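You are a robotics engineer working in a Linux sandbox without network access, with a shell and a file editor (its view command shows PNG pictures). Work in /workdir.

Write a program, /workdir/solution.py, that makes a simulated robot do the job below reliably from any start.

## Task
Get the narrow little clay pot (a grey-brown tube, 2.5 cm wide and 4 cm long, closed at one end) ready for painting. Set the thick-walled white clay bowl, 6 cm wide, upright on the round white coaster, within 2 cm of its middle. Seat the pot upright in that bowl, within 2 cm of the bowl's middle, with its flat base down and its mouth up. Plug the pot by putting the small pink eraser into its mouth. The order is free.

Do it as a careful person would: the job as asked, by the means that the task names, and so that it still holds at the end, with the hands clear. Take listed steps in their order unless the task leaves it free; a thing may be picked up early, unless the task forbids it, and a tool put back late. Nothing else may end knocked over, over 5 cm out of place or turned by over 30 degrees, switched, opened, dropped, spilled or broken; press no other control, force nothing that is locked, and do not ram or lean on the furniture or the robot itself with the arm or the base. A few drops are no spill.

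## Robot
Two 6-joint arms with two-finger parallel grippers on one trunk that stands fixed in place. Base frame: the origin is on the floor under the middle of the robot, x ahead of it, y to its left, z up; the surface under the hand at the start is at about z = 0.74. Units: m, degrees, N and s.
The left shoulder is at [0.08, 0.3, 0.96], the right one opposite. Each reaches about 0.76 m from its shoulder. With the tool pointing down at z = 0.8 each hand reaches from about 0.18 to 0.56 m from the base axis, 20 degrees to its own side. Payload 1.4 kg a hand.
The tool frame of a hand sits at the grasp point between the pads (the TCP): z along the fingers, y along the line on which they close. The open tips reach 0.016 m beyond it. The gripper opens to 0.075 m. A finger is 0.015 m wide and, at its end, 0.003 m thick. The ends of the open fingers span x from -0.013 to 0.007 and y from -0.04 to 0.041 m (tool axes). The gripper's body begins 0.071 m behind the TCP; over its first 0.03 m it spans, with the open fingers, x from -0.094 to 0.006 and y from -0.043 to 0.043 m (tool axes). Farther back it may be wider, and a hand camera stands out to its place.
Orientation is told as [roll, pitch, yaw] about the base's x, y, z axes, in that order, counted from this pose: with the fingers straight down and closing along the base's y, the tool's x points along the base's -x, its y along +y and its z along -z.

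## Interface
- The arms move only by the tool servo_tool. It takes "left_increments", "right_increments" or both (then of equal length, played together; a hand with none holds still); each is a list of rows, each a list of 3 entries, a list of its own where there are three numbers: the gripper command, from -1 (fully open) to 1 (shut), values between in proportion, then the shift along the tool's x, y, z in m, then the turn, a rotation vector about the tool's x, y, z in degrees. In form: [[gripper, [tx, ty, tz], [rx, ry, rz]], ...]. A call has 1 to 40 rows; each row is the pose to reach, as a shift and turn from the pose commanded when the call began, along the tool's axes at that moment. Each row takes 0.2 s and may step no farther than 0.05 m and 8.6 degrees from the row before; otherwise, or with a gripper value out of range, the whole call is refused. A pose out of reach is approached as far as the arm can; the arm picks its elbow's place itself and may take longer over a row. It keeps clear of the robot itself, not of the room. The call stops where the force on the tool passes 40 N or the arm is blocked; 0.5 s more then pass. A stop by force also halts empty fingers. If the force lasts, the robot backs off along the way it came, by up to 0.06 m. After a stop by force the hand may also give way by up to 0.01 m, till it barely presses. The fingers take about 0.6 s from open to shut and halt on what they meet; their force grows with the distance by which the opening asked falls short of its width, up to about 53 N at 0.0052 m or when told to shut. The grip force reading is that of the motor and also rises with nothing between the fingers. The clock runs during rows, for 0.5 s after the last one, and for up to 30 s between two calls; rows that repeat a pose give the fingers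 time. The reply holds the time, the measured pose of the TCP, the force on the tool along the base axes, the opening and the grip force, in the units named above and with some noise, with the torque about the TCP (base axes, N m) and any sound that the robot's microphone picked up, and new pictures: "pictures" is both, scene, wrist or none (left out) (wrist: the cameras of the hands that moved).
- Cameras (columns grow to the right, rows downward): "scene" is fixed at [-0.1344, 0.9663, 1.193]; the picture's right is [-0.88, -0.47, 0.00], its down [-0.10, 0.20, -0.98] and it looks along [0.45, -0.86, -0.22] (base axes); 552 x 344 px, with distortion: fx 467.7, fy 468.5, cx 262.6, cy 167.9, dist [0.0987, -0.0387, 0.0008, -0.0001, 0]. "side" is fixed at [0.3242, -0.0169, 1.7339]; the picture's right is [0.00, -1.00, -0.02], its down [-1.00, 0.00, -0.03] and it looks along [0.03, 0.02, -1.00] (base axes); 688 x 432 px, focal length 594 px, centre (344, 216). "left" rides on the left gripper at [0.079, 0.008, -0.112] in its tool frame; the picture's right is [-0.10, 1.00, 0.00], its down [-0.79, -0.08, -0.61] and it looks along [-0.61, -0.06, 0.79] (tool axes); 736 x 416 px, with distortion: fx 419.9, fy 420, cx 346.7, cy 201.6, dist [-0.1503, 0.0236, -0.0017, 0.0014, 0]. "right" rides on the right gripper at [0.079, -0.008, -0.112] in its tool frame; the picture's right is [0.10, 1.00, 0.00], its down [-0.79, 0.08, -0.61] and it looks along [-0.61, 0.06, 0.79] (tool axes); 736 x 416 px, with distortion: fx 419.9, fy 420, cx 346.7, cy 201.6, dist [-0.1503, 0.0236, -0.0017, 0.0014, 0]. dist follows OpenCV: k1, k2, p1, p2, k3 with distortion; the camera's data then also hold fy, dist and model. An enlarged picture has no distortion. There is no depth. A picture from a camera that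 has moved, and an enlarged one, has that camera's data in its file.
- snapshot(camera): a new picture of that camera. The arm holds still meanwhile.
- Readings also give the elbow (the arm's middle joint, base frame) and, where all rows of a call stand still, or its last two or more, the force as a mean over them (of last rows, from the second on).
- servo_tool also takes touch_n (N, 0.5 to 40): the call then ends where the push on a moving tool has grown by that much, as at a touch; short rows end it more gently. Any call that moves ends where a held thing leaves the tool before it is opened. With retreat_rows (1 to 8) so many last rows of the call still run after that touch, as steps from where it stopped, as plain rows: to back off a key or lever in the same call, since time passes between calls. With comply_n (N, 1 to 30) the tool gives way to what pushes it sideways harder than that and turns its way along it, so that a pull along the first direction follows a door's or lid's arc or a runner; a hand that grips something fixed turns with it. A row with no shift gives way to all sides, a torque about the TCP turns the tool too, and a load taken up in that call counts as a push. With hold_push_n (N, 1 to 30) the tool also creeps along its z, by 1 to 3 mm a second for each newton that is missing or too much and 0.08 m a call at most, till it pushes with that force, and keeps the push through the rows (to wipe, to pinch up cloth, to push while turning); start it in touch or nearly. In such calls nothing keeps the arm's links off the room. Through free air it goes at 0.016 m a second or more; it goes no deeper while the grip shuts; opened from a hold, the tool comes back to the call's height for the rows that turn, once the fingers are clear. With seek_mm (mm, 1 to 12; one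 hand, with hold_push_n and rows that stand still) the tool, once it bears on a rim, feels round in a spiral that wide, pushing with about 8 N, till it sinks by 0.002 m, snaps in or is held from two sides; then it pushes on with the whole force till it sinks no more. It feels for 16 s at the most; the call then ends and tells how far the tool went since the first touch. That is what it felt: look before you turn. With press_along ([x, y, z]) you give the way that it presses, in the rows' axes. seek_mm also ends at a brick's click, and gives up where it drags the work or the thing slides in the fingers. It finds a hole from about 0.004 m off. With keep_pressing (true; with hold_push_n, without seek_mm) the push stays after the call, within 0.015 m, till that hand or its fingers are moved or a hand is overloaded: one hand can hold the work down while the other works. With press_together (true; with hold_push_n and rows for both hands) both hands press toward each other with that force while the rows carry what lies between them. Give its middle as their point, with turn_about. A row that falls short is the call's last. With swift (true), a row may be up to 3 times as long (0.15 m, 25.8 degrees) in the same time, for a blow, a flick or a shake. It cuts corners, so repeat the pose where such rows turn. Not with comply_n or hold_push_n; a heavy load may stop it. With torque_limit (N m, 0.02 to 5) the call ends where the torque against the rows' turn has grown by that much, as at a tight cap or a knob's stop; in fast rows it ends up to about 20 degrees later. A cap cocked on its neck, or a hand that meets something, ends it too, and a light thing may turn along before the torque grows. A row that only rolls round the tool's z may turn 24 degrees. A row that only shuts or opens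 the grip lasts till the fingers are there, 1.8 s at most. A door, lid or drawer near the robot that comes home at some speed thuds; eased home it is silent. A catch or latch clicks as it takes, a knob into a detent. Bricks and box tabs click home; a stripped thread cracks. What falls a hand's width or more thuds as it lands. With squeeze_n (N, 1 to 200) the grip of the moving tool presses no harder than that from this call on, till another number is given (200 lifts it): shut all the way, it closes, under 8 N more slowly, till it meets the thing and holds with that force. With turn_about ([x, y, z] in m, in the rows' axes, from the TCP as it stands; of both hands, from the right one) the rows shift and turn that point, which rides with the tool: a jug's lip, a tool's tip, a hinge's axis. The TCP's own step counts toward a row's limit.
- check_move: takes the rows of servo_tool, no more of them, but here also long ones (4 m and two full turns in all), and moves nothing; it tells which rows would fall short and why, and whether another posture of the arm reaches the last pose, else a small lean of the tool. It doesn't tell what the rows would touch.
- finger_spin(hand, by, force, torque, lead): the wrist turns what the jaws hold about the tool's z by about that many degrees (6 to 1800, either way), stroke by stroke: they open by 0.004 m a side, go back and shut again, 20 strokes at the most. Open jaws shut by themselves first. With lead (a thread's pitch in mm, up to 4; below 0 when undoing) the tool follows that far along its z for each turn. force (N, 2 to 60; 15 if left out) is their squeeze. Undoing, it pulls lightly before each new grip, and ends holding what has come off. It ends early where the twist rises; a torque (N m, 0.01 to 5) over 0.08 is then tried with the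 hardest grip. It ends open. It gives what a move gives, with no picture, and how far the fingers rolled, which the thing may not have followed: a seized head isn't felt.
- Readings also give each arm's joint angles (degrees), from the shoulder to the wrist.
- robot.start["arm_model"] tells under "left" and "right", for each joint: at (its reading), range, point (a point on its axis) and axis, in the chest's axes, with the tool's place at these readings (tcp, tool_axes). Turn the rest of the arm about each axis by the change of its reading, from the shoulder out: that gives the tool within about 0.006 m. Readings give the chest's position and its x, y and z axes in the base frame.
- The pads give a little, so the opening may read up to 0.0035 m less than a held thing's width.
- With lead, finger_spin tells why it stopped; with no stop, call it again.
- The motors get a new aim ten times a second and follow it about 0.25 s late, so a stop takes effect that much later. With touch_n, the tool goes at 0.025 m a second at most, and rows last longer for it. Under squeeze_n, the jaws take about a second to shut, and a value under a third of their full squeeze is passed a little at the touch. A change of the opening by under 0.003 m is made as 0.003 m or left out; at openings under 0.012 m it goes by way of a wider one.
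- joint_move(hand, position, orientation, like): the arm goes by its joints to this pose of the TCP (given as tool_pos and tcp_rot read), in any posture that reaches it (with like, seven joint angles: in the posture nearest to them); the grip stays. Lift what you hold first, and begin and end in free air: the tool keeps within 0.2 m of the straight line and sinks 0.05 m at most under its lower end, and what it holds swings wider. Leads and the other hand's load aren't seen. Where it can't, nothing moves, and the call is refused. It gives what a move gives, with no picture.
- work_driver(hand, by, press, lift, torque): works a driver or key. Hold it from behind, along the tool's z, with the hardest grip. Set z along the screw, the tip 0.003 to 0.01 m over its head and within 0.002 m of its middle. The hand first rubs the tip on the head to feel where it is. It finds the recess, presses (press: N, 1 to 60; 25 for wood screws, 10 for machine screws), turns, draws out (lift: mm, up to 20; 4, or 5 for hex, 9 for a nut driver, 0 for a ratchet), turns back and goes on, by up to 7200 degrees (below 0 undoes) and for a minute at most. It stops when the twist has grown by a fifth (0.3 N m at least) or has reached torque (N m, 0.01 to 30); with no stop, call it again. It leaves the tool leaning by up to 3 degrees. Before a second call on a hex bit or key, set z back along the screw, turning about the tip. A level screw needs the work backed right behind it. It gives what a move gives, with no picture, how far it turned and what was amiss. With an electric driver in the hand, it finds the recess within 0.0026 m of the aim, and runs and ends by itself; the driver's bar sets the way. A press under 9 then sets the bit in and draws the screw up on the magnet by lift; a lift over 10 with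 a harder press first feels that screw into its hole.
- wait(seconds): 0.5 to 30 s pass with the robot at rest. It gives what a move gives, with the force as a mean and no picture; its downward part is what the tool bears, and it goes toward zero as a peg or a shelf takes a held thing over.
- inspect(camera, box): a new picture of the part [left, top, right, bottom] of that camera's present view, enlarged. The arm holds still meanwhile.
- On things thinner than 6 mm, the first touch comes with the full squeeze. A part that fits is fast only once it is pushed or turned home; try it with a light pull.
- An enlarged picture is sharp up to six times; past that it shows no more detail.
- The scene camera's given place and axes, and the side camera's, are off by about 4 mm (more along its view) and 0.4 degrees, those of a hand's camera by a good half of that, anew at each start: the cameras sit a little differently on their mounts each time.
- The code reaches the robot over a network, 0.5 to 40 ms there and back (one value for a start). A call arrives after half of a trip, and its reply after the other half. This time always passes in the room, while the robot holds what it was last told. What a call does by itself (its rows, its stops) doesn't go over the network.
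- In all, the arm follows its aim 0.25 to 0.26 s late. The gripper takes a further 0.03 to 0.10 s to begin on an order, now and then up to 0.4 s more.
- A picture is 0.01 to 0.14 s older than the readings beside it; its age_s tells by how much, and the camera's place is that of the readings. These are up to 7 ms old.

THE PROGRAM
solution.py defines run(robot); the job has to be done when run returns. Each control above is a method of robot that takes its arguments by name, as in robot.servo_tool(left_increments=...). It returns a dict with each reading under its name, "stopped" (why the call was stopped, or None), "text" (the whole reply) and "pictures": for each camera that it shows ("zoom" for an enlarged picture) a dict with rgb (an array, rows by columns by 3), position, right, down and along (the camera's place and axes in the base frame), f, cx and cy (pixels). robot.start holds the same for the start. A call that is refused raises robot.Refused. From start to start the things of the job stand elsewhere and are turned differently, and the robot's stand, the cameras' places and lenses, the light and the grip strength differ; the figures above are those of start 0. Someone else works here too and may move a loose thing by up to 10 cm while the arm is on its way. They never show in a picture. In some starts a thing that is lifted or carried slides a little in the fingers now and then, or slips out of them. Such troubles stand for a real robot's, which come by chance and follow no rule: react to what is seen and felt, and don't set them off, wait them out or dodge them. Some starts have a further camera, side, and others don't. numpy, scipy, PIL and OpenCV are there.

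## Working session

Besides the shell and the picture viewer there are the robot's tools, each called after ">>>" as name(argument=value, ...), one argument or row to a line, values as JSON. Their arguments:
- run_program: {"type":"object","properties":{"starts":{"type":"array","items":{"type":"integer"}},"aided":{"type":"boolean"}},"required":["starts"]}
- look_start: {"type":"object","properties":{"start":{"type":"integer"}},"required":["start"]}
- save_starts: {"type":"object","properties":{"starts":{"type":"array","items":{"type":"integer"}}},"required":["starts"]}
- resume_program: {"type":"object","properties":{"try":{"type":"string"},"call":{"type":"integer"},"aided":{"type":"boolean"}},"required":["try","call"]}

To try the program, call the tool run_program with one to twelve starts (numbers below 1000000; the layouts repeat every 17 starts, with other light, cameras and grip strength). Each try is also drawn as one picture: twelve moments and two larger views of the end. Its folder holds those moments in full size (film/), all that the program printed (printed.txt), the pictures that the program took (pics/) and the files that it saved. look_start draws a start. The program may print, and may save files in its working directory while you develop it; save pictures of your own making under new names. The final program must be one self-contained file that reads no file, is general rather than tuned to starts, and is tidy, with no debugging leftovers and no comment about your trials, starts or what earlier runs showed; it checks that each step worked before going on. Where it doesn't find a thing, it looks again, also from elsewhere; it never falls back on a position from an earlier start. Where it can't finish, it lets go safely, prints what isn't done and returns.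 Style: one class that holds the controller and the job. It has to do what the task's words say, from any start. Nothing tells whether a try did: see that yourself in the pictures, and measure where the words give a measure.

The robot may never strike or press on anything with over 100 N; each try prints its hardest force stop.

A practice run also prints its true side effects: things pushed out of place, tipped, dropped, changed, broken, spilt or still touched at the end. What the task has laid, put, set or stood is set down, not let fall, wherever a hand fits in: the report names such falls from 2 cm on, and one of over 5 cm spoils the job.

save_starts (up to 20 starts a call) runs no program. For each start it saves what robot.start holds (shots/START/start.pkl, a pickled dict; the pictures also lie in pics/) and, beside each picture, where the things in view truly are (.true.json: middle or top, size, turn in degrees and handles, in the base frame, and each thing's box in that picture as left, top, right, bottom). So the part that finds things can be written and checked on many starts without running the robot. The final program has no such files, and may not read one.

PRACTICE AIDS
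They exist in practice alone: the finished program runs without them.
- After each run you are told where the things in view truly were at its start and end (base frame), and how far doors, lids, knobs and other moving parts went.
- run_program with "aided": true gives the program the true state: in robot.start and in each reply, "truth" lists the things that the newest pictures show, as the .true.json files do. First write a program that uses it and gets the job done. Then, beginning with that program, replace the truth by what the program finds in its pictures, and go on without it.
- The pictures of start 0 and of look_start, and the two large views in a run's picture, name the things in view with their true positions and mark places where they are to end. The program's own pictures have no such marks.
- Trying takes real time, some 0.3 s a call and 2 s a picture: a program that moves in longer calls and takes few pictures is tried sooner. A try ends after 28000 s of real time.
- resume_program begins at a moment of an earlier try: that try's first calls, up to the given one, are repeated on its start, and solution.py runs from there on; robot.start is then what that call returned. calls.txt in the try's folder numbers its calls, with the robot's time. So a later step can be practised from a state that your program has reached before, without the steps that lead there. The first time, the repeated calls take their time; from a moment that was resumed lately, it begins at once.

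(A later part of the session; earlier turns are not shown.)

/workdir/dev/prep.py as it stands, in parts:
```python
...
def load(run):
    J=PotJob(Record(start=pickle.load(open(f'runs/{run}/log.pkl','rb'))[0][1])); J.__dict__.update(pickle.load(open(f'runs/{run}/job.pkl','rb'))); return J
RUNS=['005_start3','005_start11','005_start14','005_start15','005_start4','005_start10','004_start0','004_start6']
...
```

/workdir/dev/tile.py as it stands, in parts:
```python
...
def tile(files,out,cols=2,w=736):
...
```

```bash
cd /workdir && ls . src dev runs && cat src/a_base.py
```

```text
.:
dev
pics
runs
shots
solution.py
src
start0
view

dev:
cams.py
collect.py
fing.py
hm.py
kin.py
list.py
loc.py
prep.py
sheet.py
t.py
tile.py

runs:
003_start0
004_start0
004_start6
005_start10
005_start11
005_start14
005_start15
005_start3
005_start4

src:
a_base.py
b_relief.py
d_head.py
e_see.py
"""Set the clay bowl on the coaster, seat the clay pot in it and plug the pot with the eraser.

The hand cameras are located against the texture of the table, which also tells how far the
arms' readings are off. Stereo gives a relief of the table, and the four things, all bodies of
revolution, are measured by fitting their outlines to the pictures. Each carry is planned for
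reach and clearance, watched by both hands and checked before the next one.
"""
from types import SimpleNamespace as Record

import cv2
import numpy as np
from scipy import ndimage
from scipy.linalg import block_diag
from scipy.spatial.transform import Rotation

HANDS = ("left", "right")
TABLE = 0.74
AREA = np.array([[0.28, -0.48], [0.84, 0.52]])  # corners of the mapped part of the table
CELL = 0.002
UP = np.array([0.0, 0.0, 1.0])
DOWN = np.diag([-1.0, 1.0, -1.0])  # tool axes with the fingers straight down
FULL_OPENING = 0.075
STEP, DARK_INSIDE, DARK_LINE = range(3)  # kinds of edge

# Bodies of revolution, in mm as (radius, height above the base).
#   parts: convex pieces of the outside.
#   rings: further edges as (radius, height, outward normal, kind).
#   hollow: the inside, from its floor up.
SHAPES = {
    "coaster": Record(
        parts=[[(37.0, 0.0), (38.0, 2.0), (38.0, 5.0), (36.5, 7.0)]],
        rings=[(33.5, 5.5, (0, 1), DARK_LINE)],
        hollow=[(33.5, 5.0), (35.0, 7.0)]),
    "bowl": Record(
        parts=[[(23.0, 0.0), (27.0, 3.5), (29.0, 9.0), (28.5, 14.0), (26.0, 18.0), (23.0, 19.8)]],
        rings=[(18.0, 17.0, (0, 1), DARK_INSIDE)],
        hollow=[(14.0, 5.0), (17.5, 10.0), (18.0, 17.0), (21.0, 19.8)]),
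    "pot": Record(
        parts=[[(11.0, 0.0), (11.8, 1.0), (11.8, 35.0)],
               [(12.0, 35.0), (12.5, 36.5), (12.5, 38.5), (11.5, 40.0)]],
        rings=[(8.9, 39.3, (0, 1), DARK_INSIDE), (11.8, 34.5, (1, 0), DARK_LINE),
               (11.3, 0.3, (0, -1), STEP)],
        hollow=[(8.8, 4.0), (8.9, 40.0)]),
    "eraser": Record(
        parts=[[(7.0, 0.0), (8.2, 2.5), (8.5, 10.0), (8.3, 17.5), (5.0, 22.5), (2.0, 24.0)]],
        rings=[],
        hollow=[]),
}

# One finger in the tool's axes, as (x, distance outward from its gripping face, z).
FINGER_PARTS = [
    [(0.007, 0, 0.013), (0.007, 0.003, 0.013), (-0.004, 0, 0.017), (-0.004, 0.003, 0.016),
     (-0.022, 0, -0.005), (-0.020, 0.005, -0.005), (0.008, 0, -0.017), (0.008, 0.006, -0.017)],
    [(-0.022, 0, -0.005), (-0.020, 0.005, -0.005), (0.008, 0, -0.017), (0.008, 0.006, -0.017),
     (0.008, 0.024, -0.052), (0.008, 0.024, -0.070), (0.008, 0, -0.070), (-0.050, 0, -0.044),
     (-0.050, 0.012, -0.050)],
    [(-0.050, 0, -0.044), (-0.050, 0.012, -0.050), (-0.094, 0, -0.062), (-0.094, 0.024, -0.064),
     (-0.094, 0.024, -0.072), (0.008, 0.024, -0.070), (0.008, 0, -0.070)]]
# Edges of a finger that its own camera sees against the table, in the same terms.
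FINGER_EDGES = [[(0.007, 0.0055, -0.016), (0.007, 0.0015, 0.010)],
                [(0.005, 0.0, 0.0135), (-0.003, 0.0, 0.0155)],
                [(-0.006, 0.0, 0.0140), (-0.021, 0.0, -0.004)]]
# The rest of the hand as boxes (low corner, high corner): rail, motor with wrist, camera.
HAND_BOXES = [((-0.094, -0.045, -0.100), (0.008, 0.045, -0.064)),
              ((-0.080, -0.035, -0.200), (-0.010, 0.035, -0.100)),
              ((0.069, -0.024, -0.140), (0.103, 0.024, -0.104))]


# ---------------------------------------------------------------- geometry

def unit(v):
    return v / np.maximum(np.linalg.norm(v, axis=-1, keepdims=True), 1e-12)


def skew(v):
    """Matrices of the cross product with v."""
    upper = np.zeros(np.shape(v) + (3,))
    upper[..., 0, 1], upper[..., 0, 2], upper[..., 1, 2] = -v[..., 2], v[..., 1], -v[..., 0]
    return upper - np.swapaxes(upper, -1, -2)


def turn(axis, angle):
    """Rotation matrices about unit axes, in radians."""
    cross = skew(np.asarray(axis, float))
    angle = np.asarray(angle, float)[..., None, None]
    return np.eye(3) + np.sin(angle) * cross + (1 - np.cos(angle)) * (cross @ cross)


def turn_by(vector):
    return turn(unit(vector), np.linalg.norm(vector, axis=-1))


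def rotation_vector(matrix):
    return Rotation.from_matrix(matrix).as_rotvec()


def apply(matrices, vectors):
    return np.einsum("...ij,...j->...i", matrices, vectors)


def angle_about(axis, start, end):
    return np.arctan2(np.cross(start, end) @ axis,
                      (start * end).sum(-1) - (start @ axis) * (end @ axis))


def frame(axis):
    """Axes whose z is the given one; for a level axis their x points up."""
    first = UP if abs(axis[2]) < 0.7 else np.array([1.0, 0.0, 0.0])
    x = unit(first - axis * (first @ axis))
    return np.array([x, np.cross(axis, x), axis]).T


def tool_axes(yaw, pitch):
    """Tool axes for fingers that lean forward by pitch toward the bearing yaw, in degrees."""
    return turn(UP, np.radians(yaw)) @ turn([0, 1, 0], -np.radians(pitch)) @ DOWN


def read_tool(reading, hand):
    angles = Rotation.from_euler("xyz", reading[hand + "_tcp_rot"], degrees=True)
    return np.array(reading[hand + "_tool_pos"]), angles.as_matrix() @ DOWN


def finger_points(points, side, opening):
    return (np.asarray(points) + [0, opening / 2, 0]) * [1, side, 1]


def box_corners(low, high):
    return np.array(np.meshgrid(*zip(low, high))).reshape(3, -1).T


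def hand_parts(opening):
    """Convex pieces of the hand, each as its corners in the tool's axes."""
    fingers = [finger_points(part, side, opening) for side in (-1, 1) for part in FINGER_PARTS]
    return fingers + [box_corners(*box) for box in HAND_BOXES]


# ---------------------------------------------------------------- arms

def make_arm(start, hand):
    """The six real joints of an arm, as they stand at the start."""
    model = start["arm_model"][hand]
    chest, chest_axes = np.array(start["chest position"]), np.array(start["chest axes"])
    real = np.ptp(model["range"], axis=1) > 0
    return Record(real=real, at=np.radians(model["at"])[real],
                  limits=np.radians(model["range"])[real],
                  points=np.array(model["point"])[real] @ chest_axes + chest,
                  axes=unit(np.array(model["axis"])[real] @ chest_axes),
                  p=np.array(model["tcp"]) @ chest_axes + chest,
                  R=Rotation.from_matrix((model["tool_axes"] @ chest_axes).T).as_matrix())


def forward(arm, q):
    """Tool place, tool axes, joint points and joint axes for joint angles q."""
    R, shift = np.broadcast_to(np.eye(3), q.shape[:-1] + (3, 3)), np.zeros(3)
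    points, axes = [], []
    for i in range(6):
        points.append(R @ arm.points[i] + shift)
        axes.append(R @ arm.axes[i])
        R = R @ turn(arm.axes[i], q[..., i] - arm.at[i])
        shift = points[-1] - R @ arm.points[i]
    return R @ arm.p + shift, R @ arm.R, np.stack(points, -2), np.stack(axes, -2)


def inverse(arm, p, R):
    """Joint angles (elbow up) for tool poses, and the degrees left to the nearest limit."""
    base, shoulder, elbow, pitch_joint, swing_joint, roll_joint = arm.points
    yaw_axis, pitch_axis, _, _, swing_axis, roll_axis = arm.axes
    wrist = roll_joint + roll_axis * ((swing_joint - roll_joint) @ roll_axis)
    R = R @ arm.R.T
    aim = p + R @ (wrist - arm.p) - base
    yaw = angle_about(yaw_axis, wrist - base, aim)
    R, aim = turn(yaw_axis, -yaw) @ R, apply(turn(yaw_axis, -yaw), aim) + base
    pitch = angle_about(pitch_axis, np.cross(pitch_axis, roll_axis),
                        np.cross(pitch_axis, R @ roll_axis))
    R = turn(pitch_axis, -pitch) @ R
    swing = angle_about(swing_axis, roll_axis, R @ roll_axis)
    roll = angle_about(roll_axis, swing_axis, turn(swing_axis, -swing) @ R @ swing_axis)
    span = aim + turn(pitch_axis, pitch) @ (pitch_joint - wrist) - shoulder
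    upper, lower = elbow - shoulder, pitch_joint - elbow
    a, b = np.linalg.norm(upper), np.linalg.norm(lower)
    cosine = ((span * span).sum(-1) - a * a - b * b) / (2 * a * b)
    bend = np.arccos(np.clip(cosine, -1, 1))
    fold = bend - angle_about(pitch_axis, upper, lower)
    lift = angle_about(pitch_axis, upper + turn(pitch_axis, fold) @ lower, span)
    q = arm.at + np.stack([yaw, lift, fold, pitch - lift - fold, swing, roll], -1)
    q = (q + np.pi) % (2 * np.pi) - np.pi
    room = np.minimum(q - arm.limits[:, 0], arm.limits[:, 1] - q).min(-1)
    return q, np.degrees(np.minimum(room, (bend - np.radians(18)) / 2))


def error_modes(arm, q):
    """Likely ways in which the true tool pose (shift, turn) departs from its reading at q.

    Each column is one standard deviation of a joint's offset, its sag or play under the
    hand's weight, or the seat of the tool or of the arm's base."""
    p, R, points, axes = forward(arm, q)
    joints = np.swapaxes(np.concatenate([np.cross(axes, p[..., None, :] - points), axes], -1), -1, -2)
    weight = p + R @ [-0.04, 0.0, -0.11]
    lever = np.cross(axes, weight[..., None, :] - points)[..., None, :, 2]
    tool, base = np.zeros(joints.shape), np.zeros(joints.shape) + np.eye(6)
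    tool[..., :3, :3] = tool[..., 3:, 3:] = R
    base[..., :3, 3:] = -skew(p - arm.points[0])
    return np.concatenate([
        joints * np.radians([0.3, 0.4, 0.5, 2.5, 2.5, 2.5]),
        joints * lever * np.radians([0.0, 1.5, 2.0, 7.0, 7.0, 0.0]),
        joints * np.tanh(lever / 0.01) * np.radians([0.0, 0.0, 0.0, 0.3, 0.3, 0.0]),
        tool * [0.002, 0.002, 0.002, 0.006, 0.006, 0.006],
        base * [0.002, 0.002, 0.003, 0.002, 0.002, 0.002]], -1)


def local_error(q, others):
    """Covariance of the part of the error that is shared by similar postures only."""
    near = np.exp(-((q[..., None, :] - others) ** 2).sum(-1) / (2 * 0.5 ** 2))
    return near[..., None] * np.repeat([0.0007, 0.004], 3) ** 2


# ---------------------------------------------------------------- pictures

def make_view(picture, opening=None):
    """A picture without distortion, as logarithms of its colours, with its camera."""
    rgb, f = picture["rgb"], picture["f"]
    centre = np.array([picture["cx"], picture["cy"]]) - 0.5
    valid = np.ones(rgb.shape[:2], np.uint8)
    if np.any(picture.get("dist", 0)):
        rim = np.array(rgb.shape[1::-1]) // 14
        old = np.array([[f, 0, centre[0]], [0, picture.get("fy", f), centre[1]], [0, 0, 1]])
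        centre = centre + rim
        new = np.array([[f, 0, centre[0]], [0, f, centre[1]], [0, 0, 1]])
        maps = cv2.initUndistortRectifyMap(old, np.array(picture["dist"], float), None, new,
                                           tuple(rgb.shape[1::-1] + 2 * rim), cv2.CV_32FC1)
        rgb = cv2.remap(rgb, *maps, cv2.INTER_CUBIC, borderMode=cv2.BORDER_REPLICATE)
        valid = cv2.remap(valid, *maps, cv2.INTER_NEAREST)
    axes = np.array([picture["right"], picture["down"], picture["along"]]).T
    return Record(rgb=rgb, valid=valid, free=valid, f=f, centre=centre, opening=opening,
                  p=np.array(picture["position"], float),
                  R=Rotation.from_matrix(axes).as_matrix())


def log_colours(rgb):
    return cv2.LUT(rgb, np.log(np.arange(256, dtype=np.float32) + 12))


def project(view, points):
    """Pixels and depths of points."""
    local = (points - view.p) @ view.R
    depth = np.maximum(local[..., 2], 1e-3)
    return view.f * local[..., :2] / depth[..., None] + view.centre, depth


def plane_to_picture(view, origin, first, second):
    """Homography from the grid origin + column * first + row * second to the picture."""
    lens = np.array([[view.f, 0, view.centre[0]], [0, view.f, view.centre[1]], [0, 0, 1]])
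    return lens @ view.R.T @ np.array([first, second, origin - view.p]).T


def warp(image, homography, size, smooth=True):
    kind = cv2.INTER_LINEAR if smooth else cv2.INTER_NEAREST
    return cv2.warpPerspective(image, homography, tuple(size), flags=kind | cv2.WARP_INVERSE_MAP)


def sample(image, pixels, smooth=True):
    flat = pixels.reshape(len(pixels), -1, 2).astype(np.float32)
    values = cv2.remap(image, flat, None, cv2.INTER_LINEAR if smooth else cv2.INTER_NEAREST)
    return values.reshape(pixels.shape[:-1] + image.shape[2:])


def mask_parts(view, parts, margin):
    """The picture's valid pixels, less those within a margin (m) of the given convex parts."""
    free = view.valid.copy()
    for corners in parts:
        pixels, depth = project(view, corners)
        if depth.min() > 0.004:
            hull = cv2.convexHull(np.int32(np.round(np.clip(pixels, -2e4, 2e4))))
            cv2.fillConvexPoly(free, hull, 0)
            cv2.polylines(free, [hull], True, 0, int(2 * margin * view.f / depth.max()) + 1)
    return free


# ---------------------------------------------------------------- locating the cameras

def table_footprint(view, x, y):
    """The length of table that one pixel covers at the places (x, y)."""
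    dx, dy, dz = x - view.p[0], y - view.p[1], TABLE - view.p[2]
    depth = dx * view.R[0, 2] + dy * view.R[1, 2] + dz * view.R[2, 2]
    return np.where(depth > 0, depth * np.sqrt(dx * dx + dy * dy + dz * dz) / (-dz * view.f), 1.0)


def table_cover(view, spacing, pitch, low=AREA[0], high=AREA[1]):
    """On a grid of this spacing, where the view shows the table sharply enough for that pitch."""
    x, y = (np.arange(a, b, spacing) for a, b in zip(low, high))
    grid = plane_to_picture(view, np.r_[low, TABLE], [0, spacing, 0], [spacing, 0, 0])
    seen = warp(view.free, grid, (len(y), len(x)), smooth=False) > 0
    return seen & (table_footprint(view, x[:, None], y) < 2.5 * pitch)


def flatten(view, pitch, low, high):
    """The fine texture of the table, as this view shows it, seen from straight above."""
    seen = table_cover(view, pitch, pitch, low, high).astype(np.float32)
    fine = plane_to_picture(view, np.r_[low - pitch / 4, TABLE], [0, pitch / 2, 0], [pitch / 2, 0, 0])
    grey = warp(log_colours(cv2.cvtColor(view.rgb, cv2.COLOR_RGB2GRAY)), fine,
                2 * np.array(seen.shape[::-1]))
    grey = cv2.resize(grey, seen.shape[::-1], interpolation=cv2.INTER_AREA)
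    seen = cv2.erode(seen, np.ones((3, 3)))

    def blur(image, sigma):
        total = cv2.GaussianBlur(seen, (0, 0), sigma)
        return cv2.GaussianBlur(image * seen, (0, 0), sigma) / (total + 1e-6)

    texture = blur(grey, 0.8) - blur(grey, 3.5)
    texture *= seen / np.sqrt(blur(texture * texture, 5) + 0.008 ** 2)
    return Record(texture=texture, seen=seen, pitch=pitch, low=low, view=view)


def peak_offset(w):
    """Where the top of a 3 x 3 window lies, between its pixels; None on a mere ridge."""
    mixed = (w[0, 0] + w[2, 2] - w[0, 2] - w[2, 0]) / 4
    down, across = w[0, 1] + w[2, 1] - 2 * w[1, 1], w[1, 0] + w[1, 2] - 2 * w[1, 1]
    if (down + across) / 2 + np.hypot((down - across) / 2, mixed) > -0.02:
        return None
    slope_down, slope_across = (w[2, 1] - w[0, 1]) / 2, (w[1, 2] - w[1, 0]) / 2
    step = [mixed * slope_across - across * slope_down, mixed * slope_down - down * slope_across]
    return np.clip(np.array(step) / (down * across - mixed * mixed), -1, 1)


def match_table(a, b, reach):
    """Rays of two flattened views that meet on the table, or None if too few do."""
    half = 12
    both = cv2.erode(a.seen * b.seen, np.ones((2 * half + 1,) * 2), borderValue=0)
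    if both.sum() < 600:
        return None
    corners = cv2.cornerMinEigenVal(a.texture, 2 * half - 3) * both
    tile = max(8, int(np.sqrt(both.sum() / 200)))
    padded, pairs = np.pad(b.texture, reach), []
    for top, left in np.unique(np.argwhere(corners[::2, ::2] > 1e-3) * 2 // tile, axis=0) * tile:
        window = corners[top:top + tile, left:left + tile]
        row, col = np.add(np.unravel_index(window.argmax(), window.shape), (top, left))
        patch = a.texture[row - half:row + half + 1, col - half:col + half + 1]
        around = padded[row - half:row + half + 1 + 2 * reach, col - half:col + half + 1 + 2 * reach]
        score = cv2.matchTemplate(around, patch, cv2.TM_CCOEFF_NORMED)
        i, j = np.unravel_index(score.argmax(), score.shape)
        if score[i, j] > 0.5 and 0 < min(i, j) and max(i, j) < 2 * reach:
            offset = peak_offset(score[i - 1:i + 2, j - 1:j + 2])
            if offset is not None:
                pairs.append([(row, col), offset + (row + i - reach, col + j - reach)])
    if len(pairs) < 12:
        return None
    pairs = np.array(pairs)
    _, agree = cv2.findHomography(pairs[:, 0], pairs[:, 1], cv2.RANSAC, 1.2)
    if agree is None or agree.sum() < 12:
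        return None
    places = np.insert(a.low + a.pitch * pairs[agree[:, 0] > 0], 2, TABLE, axis=2)
    return Record(rays=[(places[:, k] - flat.view.p) @ flat.view.R for k, flat in enumerate((a, b))],
                  pitch=a.pitch)


def table_hits(view, rays):
    """Where rays meet the table, and how that changes with the camera's shift and turn."""
    rays = rays @ view.R.T
    rays = rays * (TABLE - view.p[2]) / rays[:, 2:]
    along = np.tile(np.eye(3)[:2], (len(rays), 1, 1))
    along[:, :, 2] = -rays[:, :2] / rays[:, 2:]
    return view.p[:2] + rays[:, :2], np.concatenate([along, -along @ skew(rays)], 2)


def match_equations(a, b, match, slack):
    """Weighted linear equations in the twelve pose changes of two matched views."""
    (hits_a, change_a), (hits_b, change_b) = table_hits(a, match.rays[0]), table_hits(b, match.rays[1])
    gap, change = hits_a - hits_b, np.concatenate([change_a, -change_b], 2)
    change[:, :, [2, 8]] -= gap[:, :, None] / (a.p[2] + b.p[2] - 2 * TABLE)  # no gain by shrinking
    misfit = np.linalg.norm(gap, axis=1) / (0.5 * match.pitch * slack)
    weight = 1 / (1.5 * match.pitch * np.sqrt(1 + misfit ** 2))
    return (change * weight[:, None, None]).reshape(-1, 12), (gap * weight[:, None]).ravel()


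def match_misfit(a, b, match):
    gap = table_hits(a, match.rays[0])[0] - table_hits(b, match.rays[1])[0]
    return np.median(np.linalg.norm(gap, axis=1))


def reading_error(view):
    """Shift and turn of the tool from its reading, and how the camera's pose changes them."""
    rotation = view.R @ view.read_R.T
    lever = rotation @ (view.tool[0] - view.read_p)
    change = np.eye(6)
    change[:3, 3:] = -skew(lever)
    return np.r_[view.p + lever - view.tool[0], rotation_vector(rotation)], change


def error_covariance(views):
    """Joint covariance of the reading errors at the views of one arm."""
    modes, q = np.concatenate([v.modes for v in views]), np.array([v.q for v in views])
    local = np.einsum("ijk,kl->ikjl", local_error(q, q), np.eye(6)).reshape(len(modes), -1)
    noise = np.tile(np.repeat([0.0003, 0.0015], 3), len(views))
    return modes @ modes.T + local + np.diag(noise ** 2)


def adjust_views(views, matches, slacks):
    """Move all cameras so that matched rays meet and the arms' errors stay plausible."""
    slots = np.arange(6 * len(views)).reshape(-1, 6)
    groups = [[i for i, v in enumerate(views) if v.hand == hand] for hand in HANDS]
    priors = [np.linalg.inv(error_covariance([views[i] for i in group])) for group in groups]
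    for slack in slacks:
        normal, slope = np.zeros((slots.size, slots.size)), np.zeros(slots.size)
        for pair, match in matches.items():
            change, gap = match_equations(views[pair[0]], views[pair[1]], match, slack)
            k = slots[list(pair)].ravel()
            normal[np.ix_(k, k)] += change.T @ change
            slope[k] += change.T @ gap
        for group, prior in zip(groups, priors):
            errors, changes = zip(*(reading_error(views[i]) for i in group))
            change, k = block_diag(*changes), slots[group].ravel()
            normal[np.ix_(k, k)] += change.T @ prior @ change
            slope[k] += change.T @ prior @ np.concatenate(errors)
        for view, step in zip(views, -np.linalg.solve(normal, slope).reshape(-1, 6)):
            view.p, view.R = view.p + step[:3], turn_by(step[3:]) @ view.R
```

```bash
cd /workdir && cat src/b_relief.py src/d_head.py src/e_see.py dev/prep.py dev/tile.py
```

```text
# ---------------------------------------------------------------- relief of the table

def cell_centres():
    x, y = (np.arange(a + CELL / 2, b, CELL) for a, b in AREA.T)
    return np.stack(np.meshgrid(x, y, indexing="ij"), -1)


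def look_up(grid, points):
    """Values of a map of the table at points; its border continues outward."""
    i, j = (np.clip(((points[..., k] - AREA[0, k]) / CELL).astype(int), 0, grid.shape[k] - 1)
            for k in (0, 1))
    return grid[i, j]


def stereo_depth(a, b):
    """A depth picture, looking about straight down from a, by comparison with b."""
    baseline = np.linalg.norm(b.p - a.p)
    x = unit(b.p - a.p)
    z = unit(x * x[2] - UP)
    height = a.p[2] - TABLE
    eye = Record(p=a.p, R=np.array([x, np.cross(z, x), z]).T, f=height / 0.0011, centre=np.zeros(2))
    shown = cell_centres()[::4, ::4][table_cover(a, 4 * CELL, 0.0012)]
    if len(shown) < 100:
        return None
    pixels = np.clip(project(eye, np.insert(shown, 2, TABLE, axis=1))[0], -450, 450)
    least = int(eye.f * baseline / a.p[2]) - 2
    count = 16 * int(np.ceil((eye.f * baseline / max(height - 0.2, 0.1) - least) / 16))
    eye.centre = np.array([least + count, 0]) - pixels.min(0)
    size = (pixels.max(0) + eye.centre).astype(int)
    images, masks = [], []
    for view in (a, b):
        grid = plane_to_picture(view, view.p + eye.R @ np.r_[-eye.centre, eye.f], x, eye.R[:, 1])
        ahead = grid[2, 0] * np.arange(size[0]) + grid[2, 1] * np.arange(size[1])[:, None] > -grid[2, 2]
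        free = warp(view.free, grid, size, smooth=False) * ahead
        image = warp(cv2.GaussianBlur(log_colours(view.rgb), (0, 0), 0.7), grid, size)
        images.append(np.uint8(np.clip((image - np.log(12)) * 82, 0, 255)) * free[..., None])
        masks.append(cv2.erode(free, np.ones((7, 7))) > 0)
    disparity = cv2.StereoSGBM_create(
        least, count, 5, P1=600, P2=4000, disp12MaxDiff=1, preFilterCap=31, uniquenessRatio=10,
        speckleWindowSize=80, speckleRange=2, mode=cv2.STEREO_SGBM_MODE_SGBM_3WAY
    ).compute(*images) / 16
    rows, cols = np.indices(disparity.shape)
    good = (disparity >= least) & masks[0] & masks[1][rows, np.maximum(cols - disparity.astype(int), 0)]
    eye.depth = np.float32(eye.f * baseline / np.maximum(disparity, 1) * good)
    rays = np.c_[(np.c_[cols[good], rows[good]] - eye.centre) / eye.f, np.ones(good.sum())]
    eye.points = eye.p + rays * eye.depth[good][:, None] @ eye.R.T
    return eye


def measure_relief(views):
    """Heights above the table (NaN where none is seen): typical ones and the greatest sure ones."""
    eyes = []
    for k, a in enumerate(views):
        for b in views[:k]:
            step = b.p - a.p
            if a.hand == b.hand and 0.04 < np.linalg.norm(step) < 0.115 and abs(unit(step)[2]) < 0.4:
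                eyes.append(stereo_depth(a, b))
    eyes = [eye for eye in eyes if eye is not None]
    centres = cell_centres()
    layers = np.full((len(eyes),) + centres.shape[:2], -1.0)
    for layer, eye in zip(layers, eyes):
        cells = np.floor((eye.points[:, :2] - AREA[0]) / CELL).astype(int)
        inside = ((cells >= 0) & (cells < layer.shape)).all(1)
        np.maximum.at(layer, tuple(cells[inside].T), eye.points[inside, 2] - TABLE)
    raised = np.nonzero(layers > 0.012)
    points = np.c_[centres[raised[1:]], layers[raised] + TABLE]
    support, seen_through = np.zeros(len(points)), np.zeros(len(points))
    for eye in eyes:
        pixels, depth = project(eye, points)
        col, row = np.clip(np.round(pixels), 0, np.array(eye.depth.shape[::-1]) - 1).astype(int).T
        beyond = eye.depth[row, col] - depth
        support += np.abs(beyond) < 0.005
        seen_through += beyond > 0.008
    doubtful = (support < 2) | (support < seen_through)
    layers[tuple(index[doubtful] for index in raised)] = -1
    layers = -np.sort(-layers, axis=0)
    count = (layers > -0.015).sum(0)
    typical = np.take_along_axis(layers, count[None] // 2 % len(layers), 0)[0]
    greatest = np.where(layers[0] > 0.05, layers[0], np.take_along_axis(layers, count[None] // 4, 0)[0])
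    return np.where(count > 0, typical, np.nan), np.where(count > 0, greatest, np.nan)


class PotJob:
    """The controller of both arms, and the job."""

    def __init__(self, robot):
        self.robot = robot
        self.reading = robot.start
        self.arms = {hand: make_arm(robot.start, hand) for hand in HANDS}
        self.views, self.matches, self.errors = [], {}, {}
        self.seats = {hand: np.zeros(3) for hand in HANDS}  # fingers, from where the camera expects them
        self.things = {}  # name: pose, for the things that stand or lie somewhere
        self.held = None

    @staticmethod
    def other(hand):
        return HANDS[hand == "left"]

    # ------------------------------------------------------------ where the hands truly are

    def joints(self, hand):
        return np.radians(self.reading[hand + "_joint angles"])[self.arms[hand].real]

    def opening(self, hand):
        return self.reading[hand + "_grip_width"]

    def error_at(self, hand, q):
        """The shift and turn from read to true tool pose that the pictures predict at q."""
        learnt = self.errors.get(hand)
        if learnt is None:
            return np.zeros(q.shape[:-1] + (6,))
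        local = (local_error(q, learnt.q) * learnt.weights).sum(-2)
        return error_modes(self.arms[hand], q) @ learnt.modes + local

    def learn_errors(self):
        for hand in HANDS:
            views = [view for view in self.views if view.hand == hand]
            errors = np.concatenate([reading_error(view)[0] for view in views])
            weights = np.linalg.solve(error_covariance(views), errors)
            self.errors[hand] = Record(q=np.array([view.q for view in views]),
                                       weights=weights.reshape(-1, 6),
                                       modes=np.concatenate([view.modes for view in views]).T @ weights)

    def tool(self, hand):
        """The true place and axes of the tool, at the fingers."""
        p, R = read_tool(self.reading, hand)
        error = self.error_at(hand, self.joints(hand))
        R = turn_by(error[3:]) @ R
        return p + error[:3] + R @ self.seats[hand], R

    def tool_in(self, view):
        """The true place and axes of the tool when the view was taken."""
        error = reading_error(view)[0]
        R = turn_by(error[3:]) @ view.tool[1]
        return view.tool[0] + error[:3] + R @ self.seats[view.hand], R

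    def as_read(self, hand, p, R):
        """What the readings will say when the tool truly has this pose."""
        q, _ = inverse(self.arms[hand], p, R)
        error = self.error_at(hand, q)
        return p - error[..., :3] - R @ self.seats[hand], turn_by(-error[..., 3:]) @ R

    # ------------------------------------------------------------ pictures

    def mask(self, view):
        """Keep the two hands out of a view."""
        view.hands = {}
        for hand in HANDS:
            p, R = self.tool(hand)
            view.hands[hand] = [p + part @ R.T for part in hand_parts(self.opening(hand))]
        own, other = view.hands[view.hand][:-2], view.hands[self.other(view.hand)]
        view.unhidden = mask_parts(view, own + other, 0.0012)
        held = [] if self.held is None else [ring_points(self.held.name, self.held_pose())]
        view.free = mask_parts(view, own + held, 0.0035) & mask_parts(view, other, 0.012)

    def new_view(self, picture, hand):
        """A hand camera's picture, placed as well as is known before matching it."""
        view = make_view(picture, self.opening(hand))
        view.hand, view.q, view.tool = hand, self.joints(hand), read_tool(self.reading, hand)
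        view.modes = error_modes(self.arms[hand], view.q)
        view.read_p, view.read_R = view.p, view.R
        error = self.error_at(hand, view.q)
        view.R = turn_by(error[3:]) @ view.R
        view.p = view.tool[0] + error[:3] + turn_by(error[3:]) @ (view.p - view.tool[0])
        self.mask(view)
        return view

    def locate(self, new, passes):
        """Add views to the known ones and fix their poses, in passes of (pitch, reach)."""
        first = len(self.views)
        self.views += new
        for pitch, reach in passes:
            covers = np.array([table_cover(view, 0.008, pitch) for view in self.views])
            for j in range(first, len(self.views)):
                shared = (covers[:j] & covers[j]).sum((1, 2))
                order = [i for i in np.argsort(-shared) if shared[i] > 40]
                same = [i for i in order if self.views[i].hand == self.views[j].hand]
                for i in same[:4] + [i for i in order if i not in same][:2]:
                    cells = np.argwhere(covers[i] & covers[j])
                    low, high = AREA[0] + 0.008 * (cells.min(0) - 1), AREA[0] + 0.008 * (cells.max(0) + 1)
                    match = match_table(*(flatten(self.views[k], pitch, low, high) for k in (i, j)),
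                                        int(reach / pitch))
                    if match is not None:
                        self.matches[i, j] = match
            adjust_views(self.views, self.matches, (27, 9, 3, 1, 1) if reach > 0.01 else (4, 1, 1))
            self.matches = {(i, j): match for (i, j), match in self.matches.items()
                            if match_misfit(self.views[i], self.views[j], match) < 1.5 * match.pitch}
        self.learn_errors()
import sys,pickle,time,glob,os
os.chdir('/workdir')
exec(''.join(open(f).read() for f in sorted(glob.glob('src/[a-e]_*.py'))))
np.set_printoptions(precision=2,suppress=True,linewidth=200)
def show(G):
    im=cv2.applyColorMap(np.clip(np.nan_to_num(G)/.05*200+30,0,255).astype(np.uint8),cv2.COLORMAP_TURBO); im[np.isnan(G)]=0
    return np.ascontiguousarray(im[::-1,::-1])
NAMES={'coaster':'round clay coaster','bowl':'clay pinch bowl','pot':'tall clay pot','eraser':'pink eraser'}
def load(run):
    J=PotJob(Record(start=pickle.load(open(f'runs/{run}/log.pkl','rb'))[0][1])); J.__dict__.update(pickle.load(open(f'runs/{run}/job.pkl','rb'))); return J
RUNS=['005_start3','005_start11','005_start14','005_start15','005_start4','005_start10','004_start0','004_start6']
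if __name__=='__main__':
  out=[]
  for run in sys.argv[1:] or RUNS:
    L=pickle.load(open(f'runs/{run}/log.pkl','rb')); J=PotJob(Record(start=L[0][1])); S=[]
    for t,r,s in L:
        if t in('start','survey'):
            J.reading=s; S+=[J.new_view(r['pictures'][h],h) for h in HANDS]
    t0=time.time(); J.locate(S,[(.002,.06),(.002,.016),(.001,.004)]); t1=time.time()
    J.relief=measure_relief(S); t2=time.time(); J.nsurvey=len(S); J.zooms=[]; info=[]
    J.truth={t['name']:t for t in L[0][1]['truth']}
    for t,r,s in L:
        J.reading=s
        if t.startswith('look'):
            h=list(r['pictures'])[0]; v=J.new_view(r['pictures'][h],h); v.tag=t[5:]; e0=reading_error(v)[0]
            J.locate([v],[(.0012,.011),(.0007,.003)]); d=reading_error(v)[0]-e0
            info.append('%.1f/%.1f/%d'%(np.linalg.norm(d[:3])*1e3,np.degrees(np.linalg.norm(d[3:])),sum(len(m.rays[0]) for k,m in J.matches.items() if k[1]==len(J.views)-1)))
        if t.startswith('zoom') and 'side' not in t:
            z=J.new_view(r['pictures']['zoom'],h); z.parent=len(J.views)-1; z.tag=t[5:]; J.zooms.append(z)
    for z in J.zooms: z.p,z.R=J.views[z.parent].p,J.views[z.parent].R
    print(run,'t %.1f %.1f %.1f'%(t1-t0,t2-t1,time.time()-t2),[np.degrees(reading_error(v)[0][3:]) for v in S[:2]],*info)
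    pickle.dump({k:v for k,v in J.__dict__.items() if k!='robot'},open(f'runs/{run}/job.pkl','wb'))
    out.append(show(J.relief[1]))
  cv2.imwrite('view/a.png',np.vstack([np.hstack(out[i:i+3]) for i in range(0,len(out)-2,3)]))
import sys
from PIL import Image, ImageDraw
def tile(files,out,cols=2,w=736):
    ims=[]
    for f in files:
        im=Image.open(f).convert('RGB') if isinstance(f,str) else Image.fromarray(f)
        im=im.resize((w,int(im.height*w/im.width)),Image.LANCZOS)
        if isinstance(f,str): ImageDraw.Draw(im).text((3,3),f.split('/')[-1],fill=(255,255,0))
        ims.append(im)
    h=max(i.height for i in ims)
    W=Image.new('RGB',(w*cols,h*((len(ims)+cols-1)//cols)))
    for i,c in enumerate(ims): W.paste(c,(w*(i%cols),h*(i//cols)))
    W.save(out)
if __name__=='__main__': tile(sys.argv[4:],sys.argv[1],int(sys.argv[2]),int(sys.argv[3]))
```

View /workdir/view/a.png

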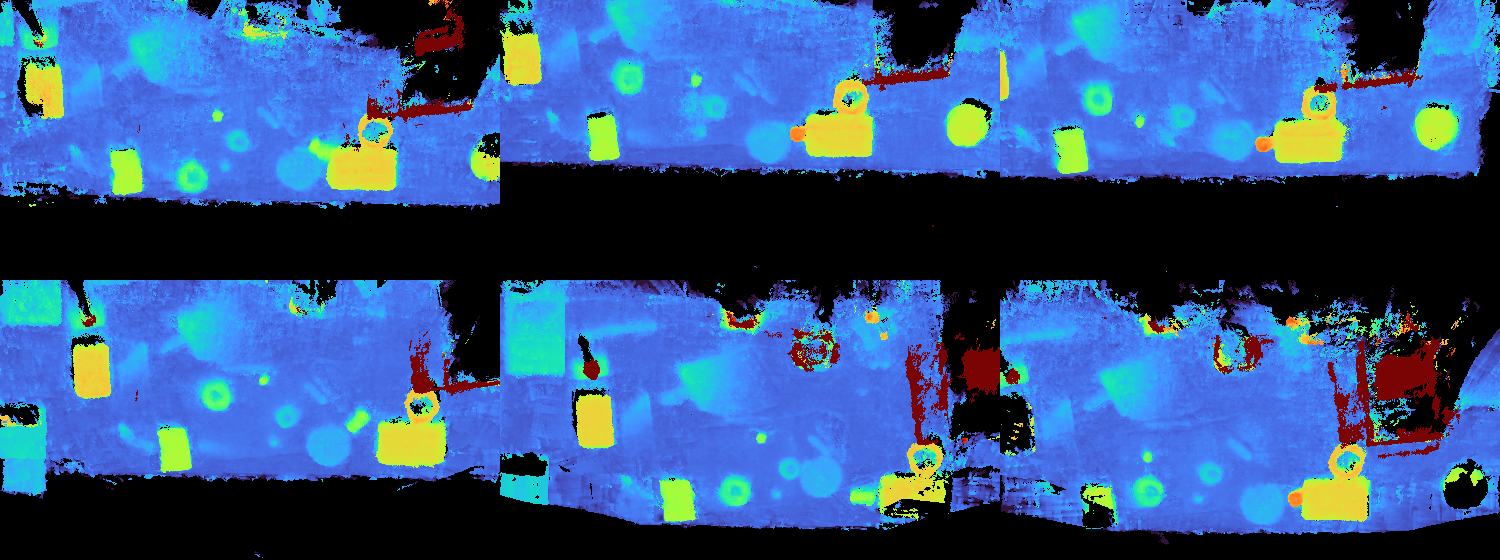

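```bash
cd /workdir && cat dev/collect.py && cat > dev/z.py <<'E'
import sys; sys.path.insert(0,'/workdir/dev')
from prep import *
from tile import tile
for run in RUNS:
    J=load(run); print(run,[(z.tag,round(z.f),z.rgb.shape) for z in J.zooms],[getattr(v,'tag',None) for v in J.views[J.nsurvey:]])
ims=[]
for run in ['005_start3','005_start11','005_start15']:
    J=load(run); ims+=[z.rgb for z in J.zooms]
tile(ims[:24],'view/a.png',5,380)
E
python dev/z.py
```

```text
import pickle
def run(robot):
    log=[('start',dict(robot.start),dict(robot.start))]; S=Record(last=robot.start)
    arms={h:make_arm(robot.start,h) for h in HANDS}
    def keep(tag,rep):
        if 'left_tool_pos' in rep: S.last=rep
        log.append((tag,dict(rep),{k:v for k,v in S.last.items() if k!='pictures'})); return rep
    def move(G,g=-1,pic='none',tag='move'):
        D={}
        for h,(p,R) in G.items():
            p0,Ra=read_tool(S.last,h); D[h]=Ra.T@(np.array(p)-p0),np.degrees(rotation_vector(Ra.T@R))
        n=int(max(max(2,np.ceil(np.linalg.norm(d)/0.03),np.ceil(np.linalg.norm(w)/6)) for d,w in D.values()))
        rows={h+'_increments':[[g,(d*k/n).tolist(),(w*k/n).tolist()] for k in list(range(1,n+1))+[n,n]] for h,(d,w) in D.items()}
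        rep=keep(tag,robot.servo_tool(**rows,pictures=pic))
        if rep['stopped']: print(rep['stopped'])
        return rep
    T={t['name']:np.array(t['centre']) for t in robot.start['truth']}
    for k,(x,y,z,yaw,pit) in enumerate([(.34,.30,.98,0,0),(.34,.225,.98,-8,0),(.35,.15,.98,-20,0),(.43,.14,.99,-20,7),(.43,.215,.99,-10,7),(.43,.29,.99,0,7),(.52,.275,1.0,0,20),(.52,.205,1.0,-8,21),(.515,.135,1.0,-15,24)]):
        move({'left':([x,y,z],tool_axes(yaw,pit)),'right':([x,-y,z],tool_axes(-yaw,pit))},g=1 if k else -1,pic='wrist',tag='survey')
    move({'left':([.33,.3,.98],tool_axes(0,0)),'right':([.33,-.3,.98],tool_axes(0,0))})
    def look(h,c,dyaw,pitch,back,w,tag):
        yaw=np.degrees(np.arctan2(c[1]-(.3 if h=='left' else -.3),c[0]-.06))+dyaw
        while inverse(arms[h],c-tool_axes(yaw,pitch)@np.array([-0.577,0,0.817])*back,tool_axes(yaw,pitch))[1]<3 and pitch<50: pitch+=3
        R=tool_axes(yaw,pitch); al=R@np.array([-0.577,0,0.817])
        rep=move({h:(c-al*back+[0,0,.01],R)},pic='wrist',tag='look '+tag)
        v=make_view(rep['pictures'][h]); u,v=project(v,c)[0]-v.centre+[346,201]
        keep('zoom '+tag,robot.inspect(camera=h,box=[int(u-w*1.77),int(v-w),int(u+w*1.77),int(v+w)]))
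    for n,w in (('pink eraser',50),('clay pinch bowl',75)):
        for a in [(0,5,.1),(25,35,.13)]: look('left',T[n],*a,w,n.split()[-1])
    move({'left':([.33,.3,.98],tool_axes(0,0))})
    for n,w in (('round clay coaster',90),('tall clay pot',60)):
        for a in [(0,5,.11),(25,30,.14)]: look('right',T[n],*a,w,n.split()[-1])
    pickle.dump(log,open('log.pkl','wb'))
005_start3 [('eraser', 1722, (416, 736, 3)), ('eraser', 1729, (416, 736, 3)), ('bowl', 1137, (416, 736, 3)), ('bowl', 1135, (416, 736, 3)), ('coaster', 934, (416, 736, 3)), ('coaster', 936, (416, 736, 3)), ('pot', 1425, (416, 736, 3)), ('pot', 1432, (416, 736, 3))] ['eraser', 'eraser', 'bowl', 'bowl', 'coaster', 'coaster', 'pot', 'pot']
005_start11 [('eraser', 1722, (416, 736, 3)), ('eraser', 1727, (416, 736, 3)), ('bowl', 1138, (416, 736, 3)), ('bowl', 1135, (416, 736, 3)), ('coaster', 934, (416, 736, 3)), ('coaster', 937, (416, 736, 3)), ('pot', 1425, (416, 736, 3)), ('pot', 1430, (416, 736, 3))] ['eraser', 'eraser', 'bowl', 'bowl', 'coaster', 'coaster', 'pot', 'pot']
005_start14 [('eraser', 1726, (416, 736, 3)), ('eraser', 1727, (416, 736, 3)), ('bowl', 1130, (416, 736, 3)), ('bowl', 1137, (416, 736, 3)), ('coaster', 934, (416, 736, 3)), ('coaster', 936, (416, 736, 3)), ('pot', 1424, (416, 736, 3)), ('pot', 1429, (416, 736, 3))] ['eraser', 'eraser', 'bowl', 'bowl', 'coaster', 'coaster', 'pot', 'pot']
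005_start15 [('eraser', 1723, (416, 736, 3)), ('eraser', 1729, (416, 736, 3)), ('bowl', 1129, (416, 736, 3)), ('bowl', 1137, (416, 736, 3)), ('coaster', 935, (416, 736, 3)), ('coaster', 936, (416, 736, 3)), ('pot', 1424, (416, 736, 3)), ('pot', 1429, (416, 736, 3))] ['eraser', 'eraser', 'bowl', 'bowl', 'coaster', 'coaster', 'pot', 'pot']
005_start4 [('eraser', 1723, (416, 736, 3)), ('eraser', 1728, (416, 736, 3)), ('bowl', 1131, (416, 736, 3)), ('bowl', 1138, (416, 736, 3)), ('coaster', 937, (416, 736, 3)), ('coaster', 936, (416, 736, 3)), ('pot', 1426, (416, 736, 3)), ('pot', 1427, (416, 736, 3))] ['eraser', 'eraser', 'bowl', 'bowl', 'coaster', 'coaster', 'pot', 'pot']
005_start10 [('eraser', 1726, (416, 736, 3)), ('eraser', 1727, (416, 736, 3)), ('bowl', 1136, (416, 736, 3)), ('bowl', 1134, (416, 736, 3)), ('coaster', 935, (416, 736, 3)), ('coaster', 936, (416, 736, 3)), ('pot', 1428, (416, 736, 3)), ('pot', 1428, (416, 736, 3))] ['eraser', 'eraser', 'bowl', 'bowl', 'coaster', 'coaster', 'pot', 'pot']
004_start0 [('eraser', 1727, (416, 736, 3)), ('eraser', 1729, (416, 736, 3)), ('bowl', 1222, (416, 736, 3)), ('bowl', 1220, (416, 736, 3)), ('pot', 1430, (416, 736, 3)), ('pot', 1430, (416, 736, 3)), ('pot', 1432, (416, 736, 3)), ('pot', 1433, (416, 736, 3)), ('coaster', 937, (416, 736, 3)), ('coaster', 937, (416, 736, 3))] ['eraser', 'eraser', 'eraser', 'eraser', 'bowl', 'bowl', 'bowl', 'coaster', 'coaster', 'pot', 'pot', 'pot', 'pot', 'pot', 'coaster', 'coaster']
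004_start6 [('eraser', 1729, (416, 736, 3)), ('eraser', 1729, (416, 736, 3)), ('bowl', 1224, (416, 736, 3)), ('bowl', 1223, (416, 736, 3)), ('pot', 1433, (416, 736, 3)), ('pot', 1428, (416, 736, 3)), ('pot', 1433, (416, 736, 3)), ('pot', 1428, (416, 736, 3)), ('coaster', 938, (416, 736, 3)), ('coaster', 937, (416, 736, 3))] ['eraser', 'eraser', 'eraser', 'eraser', 'bowl', 'bowl', 'bowl', 'coaster', 'coaster', 'pot', 'pot', 'pot', 'pot', 'pot', 'coaster', 'coaster']
```

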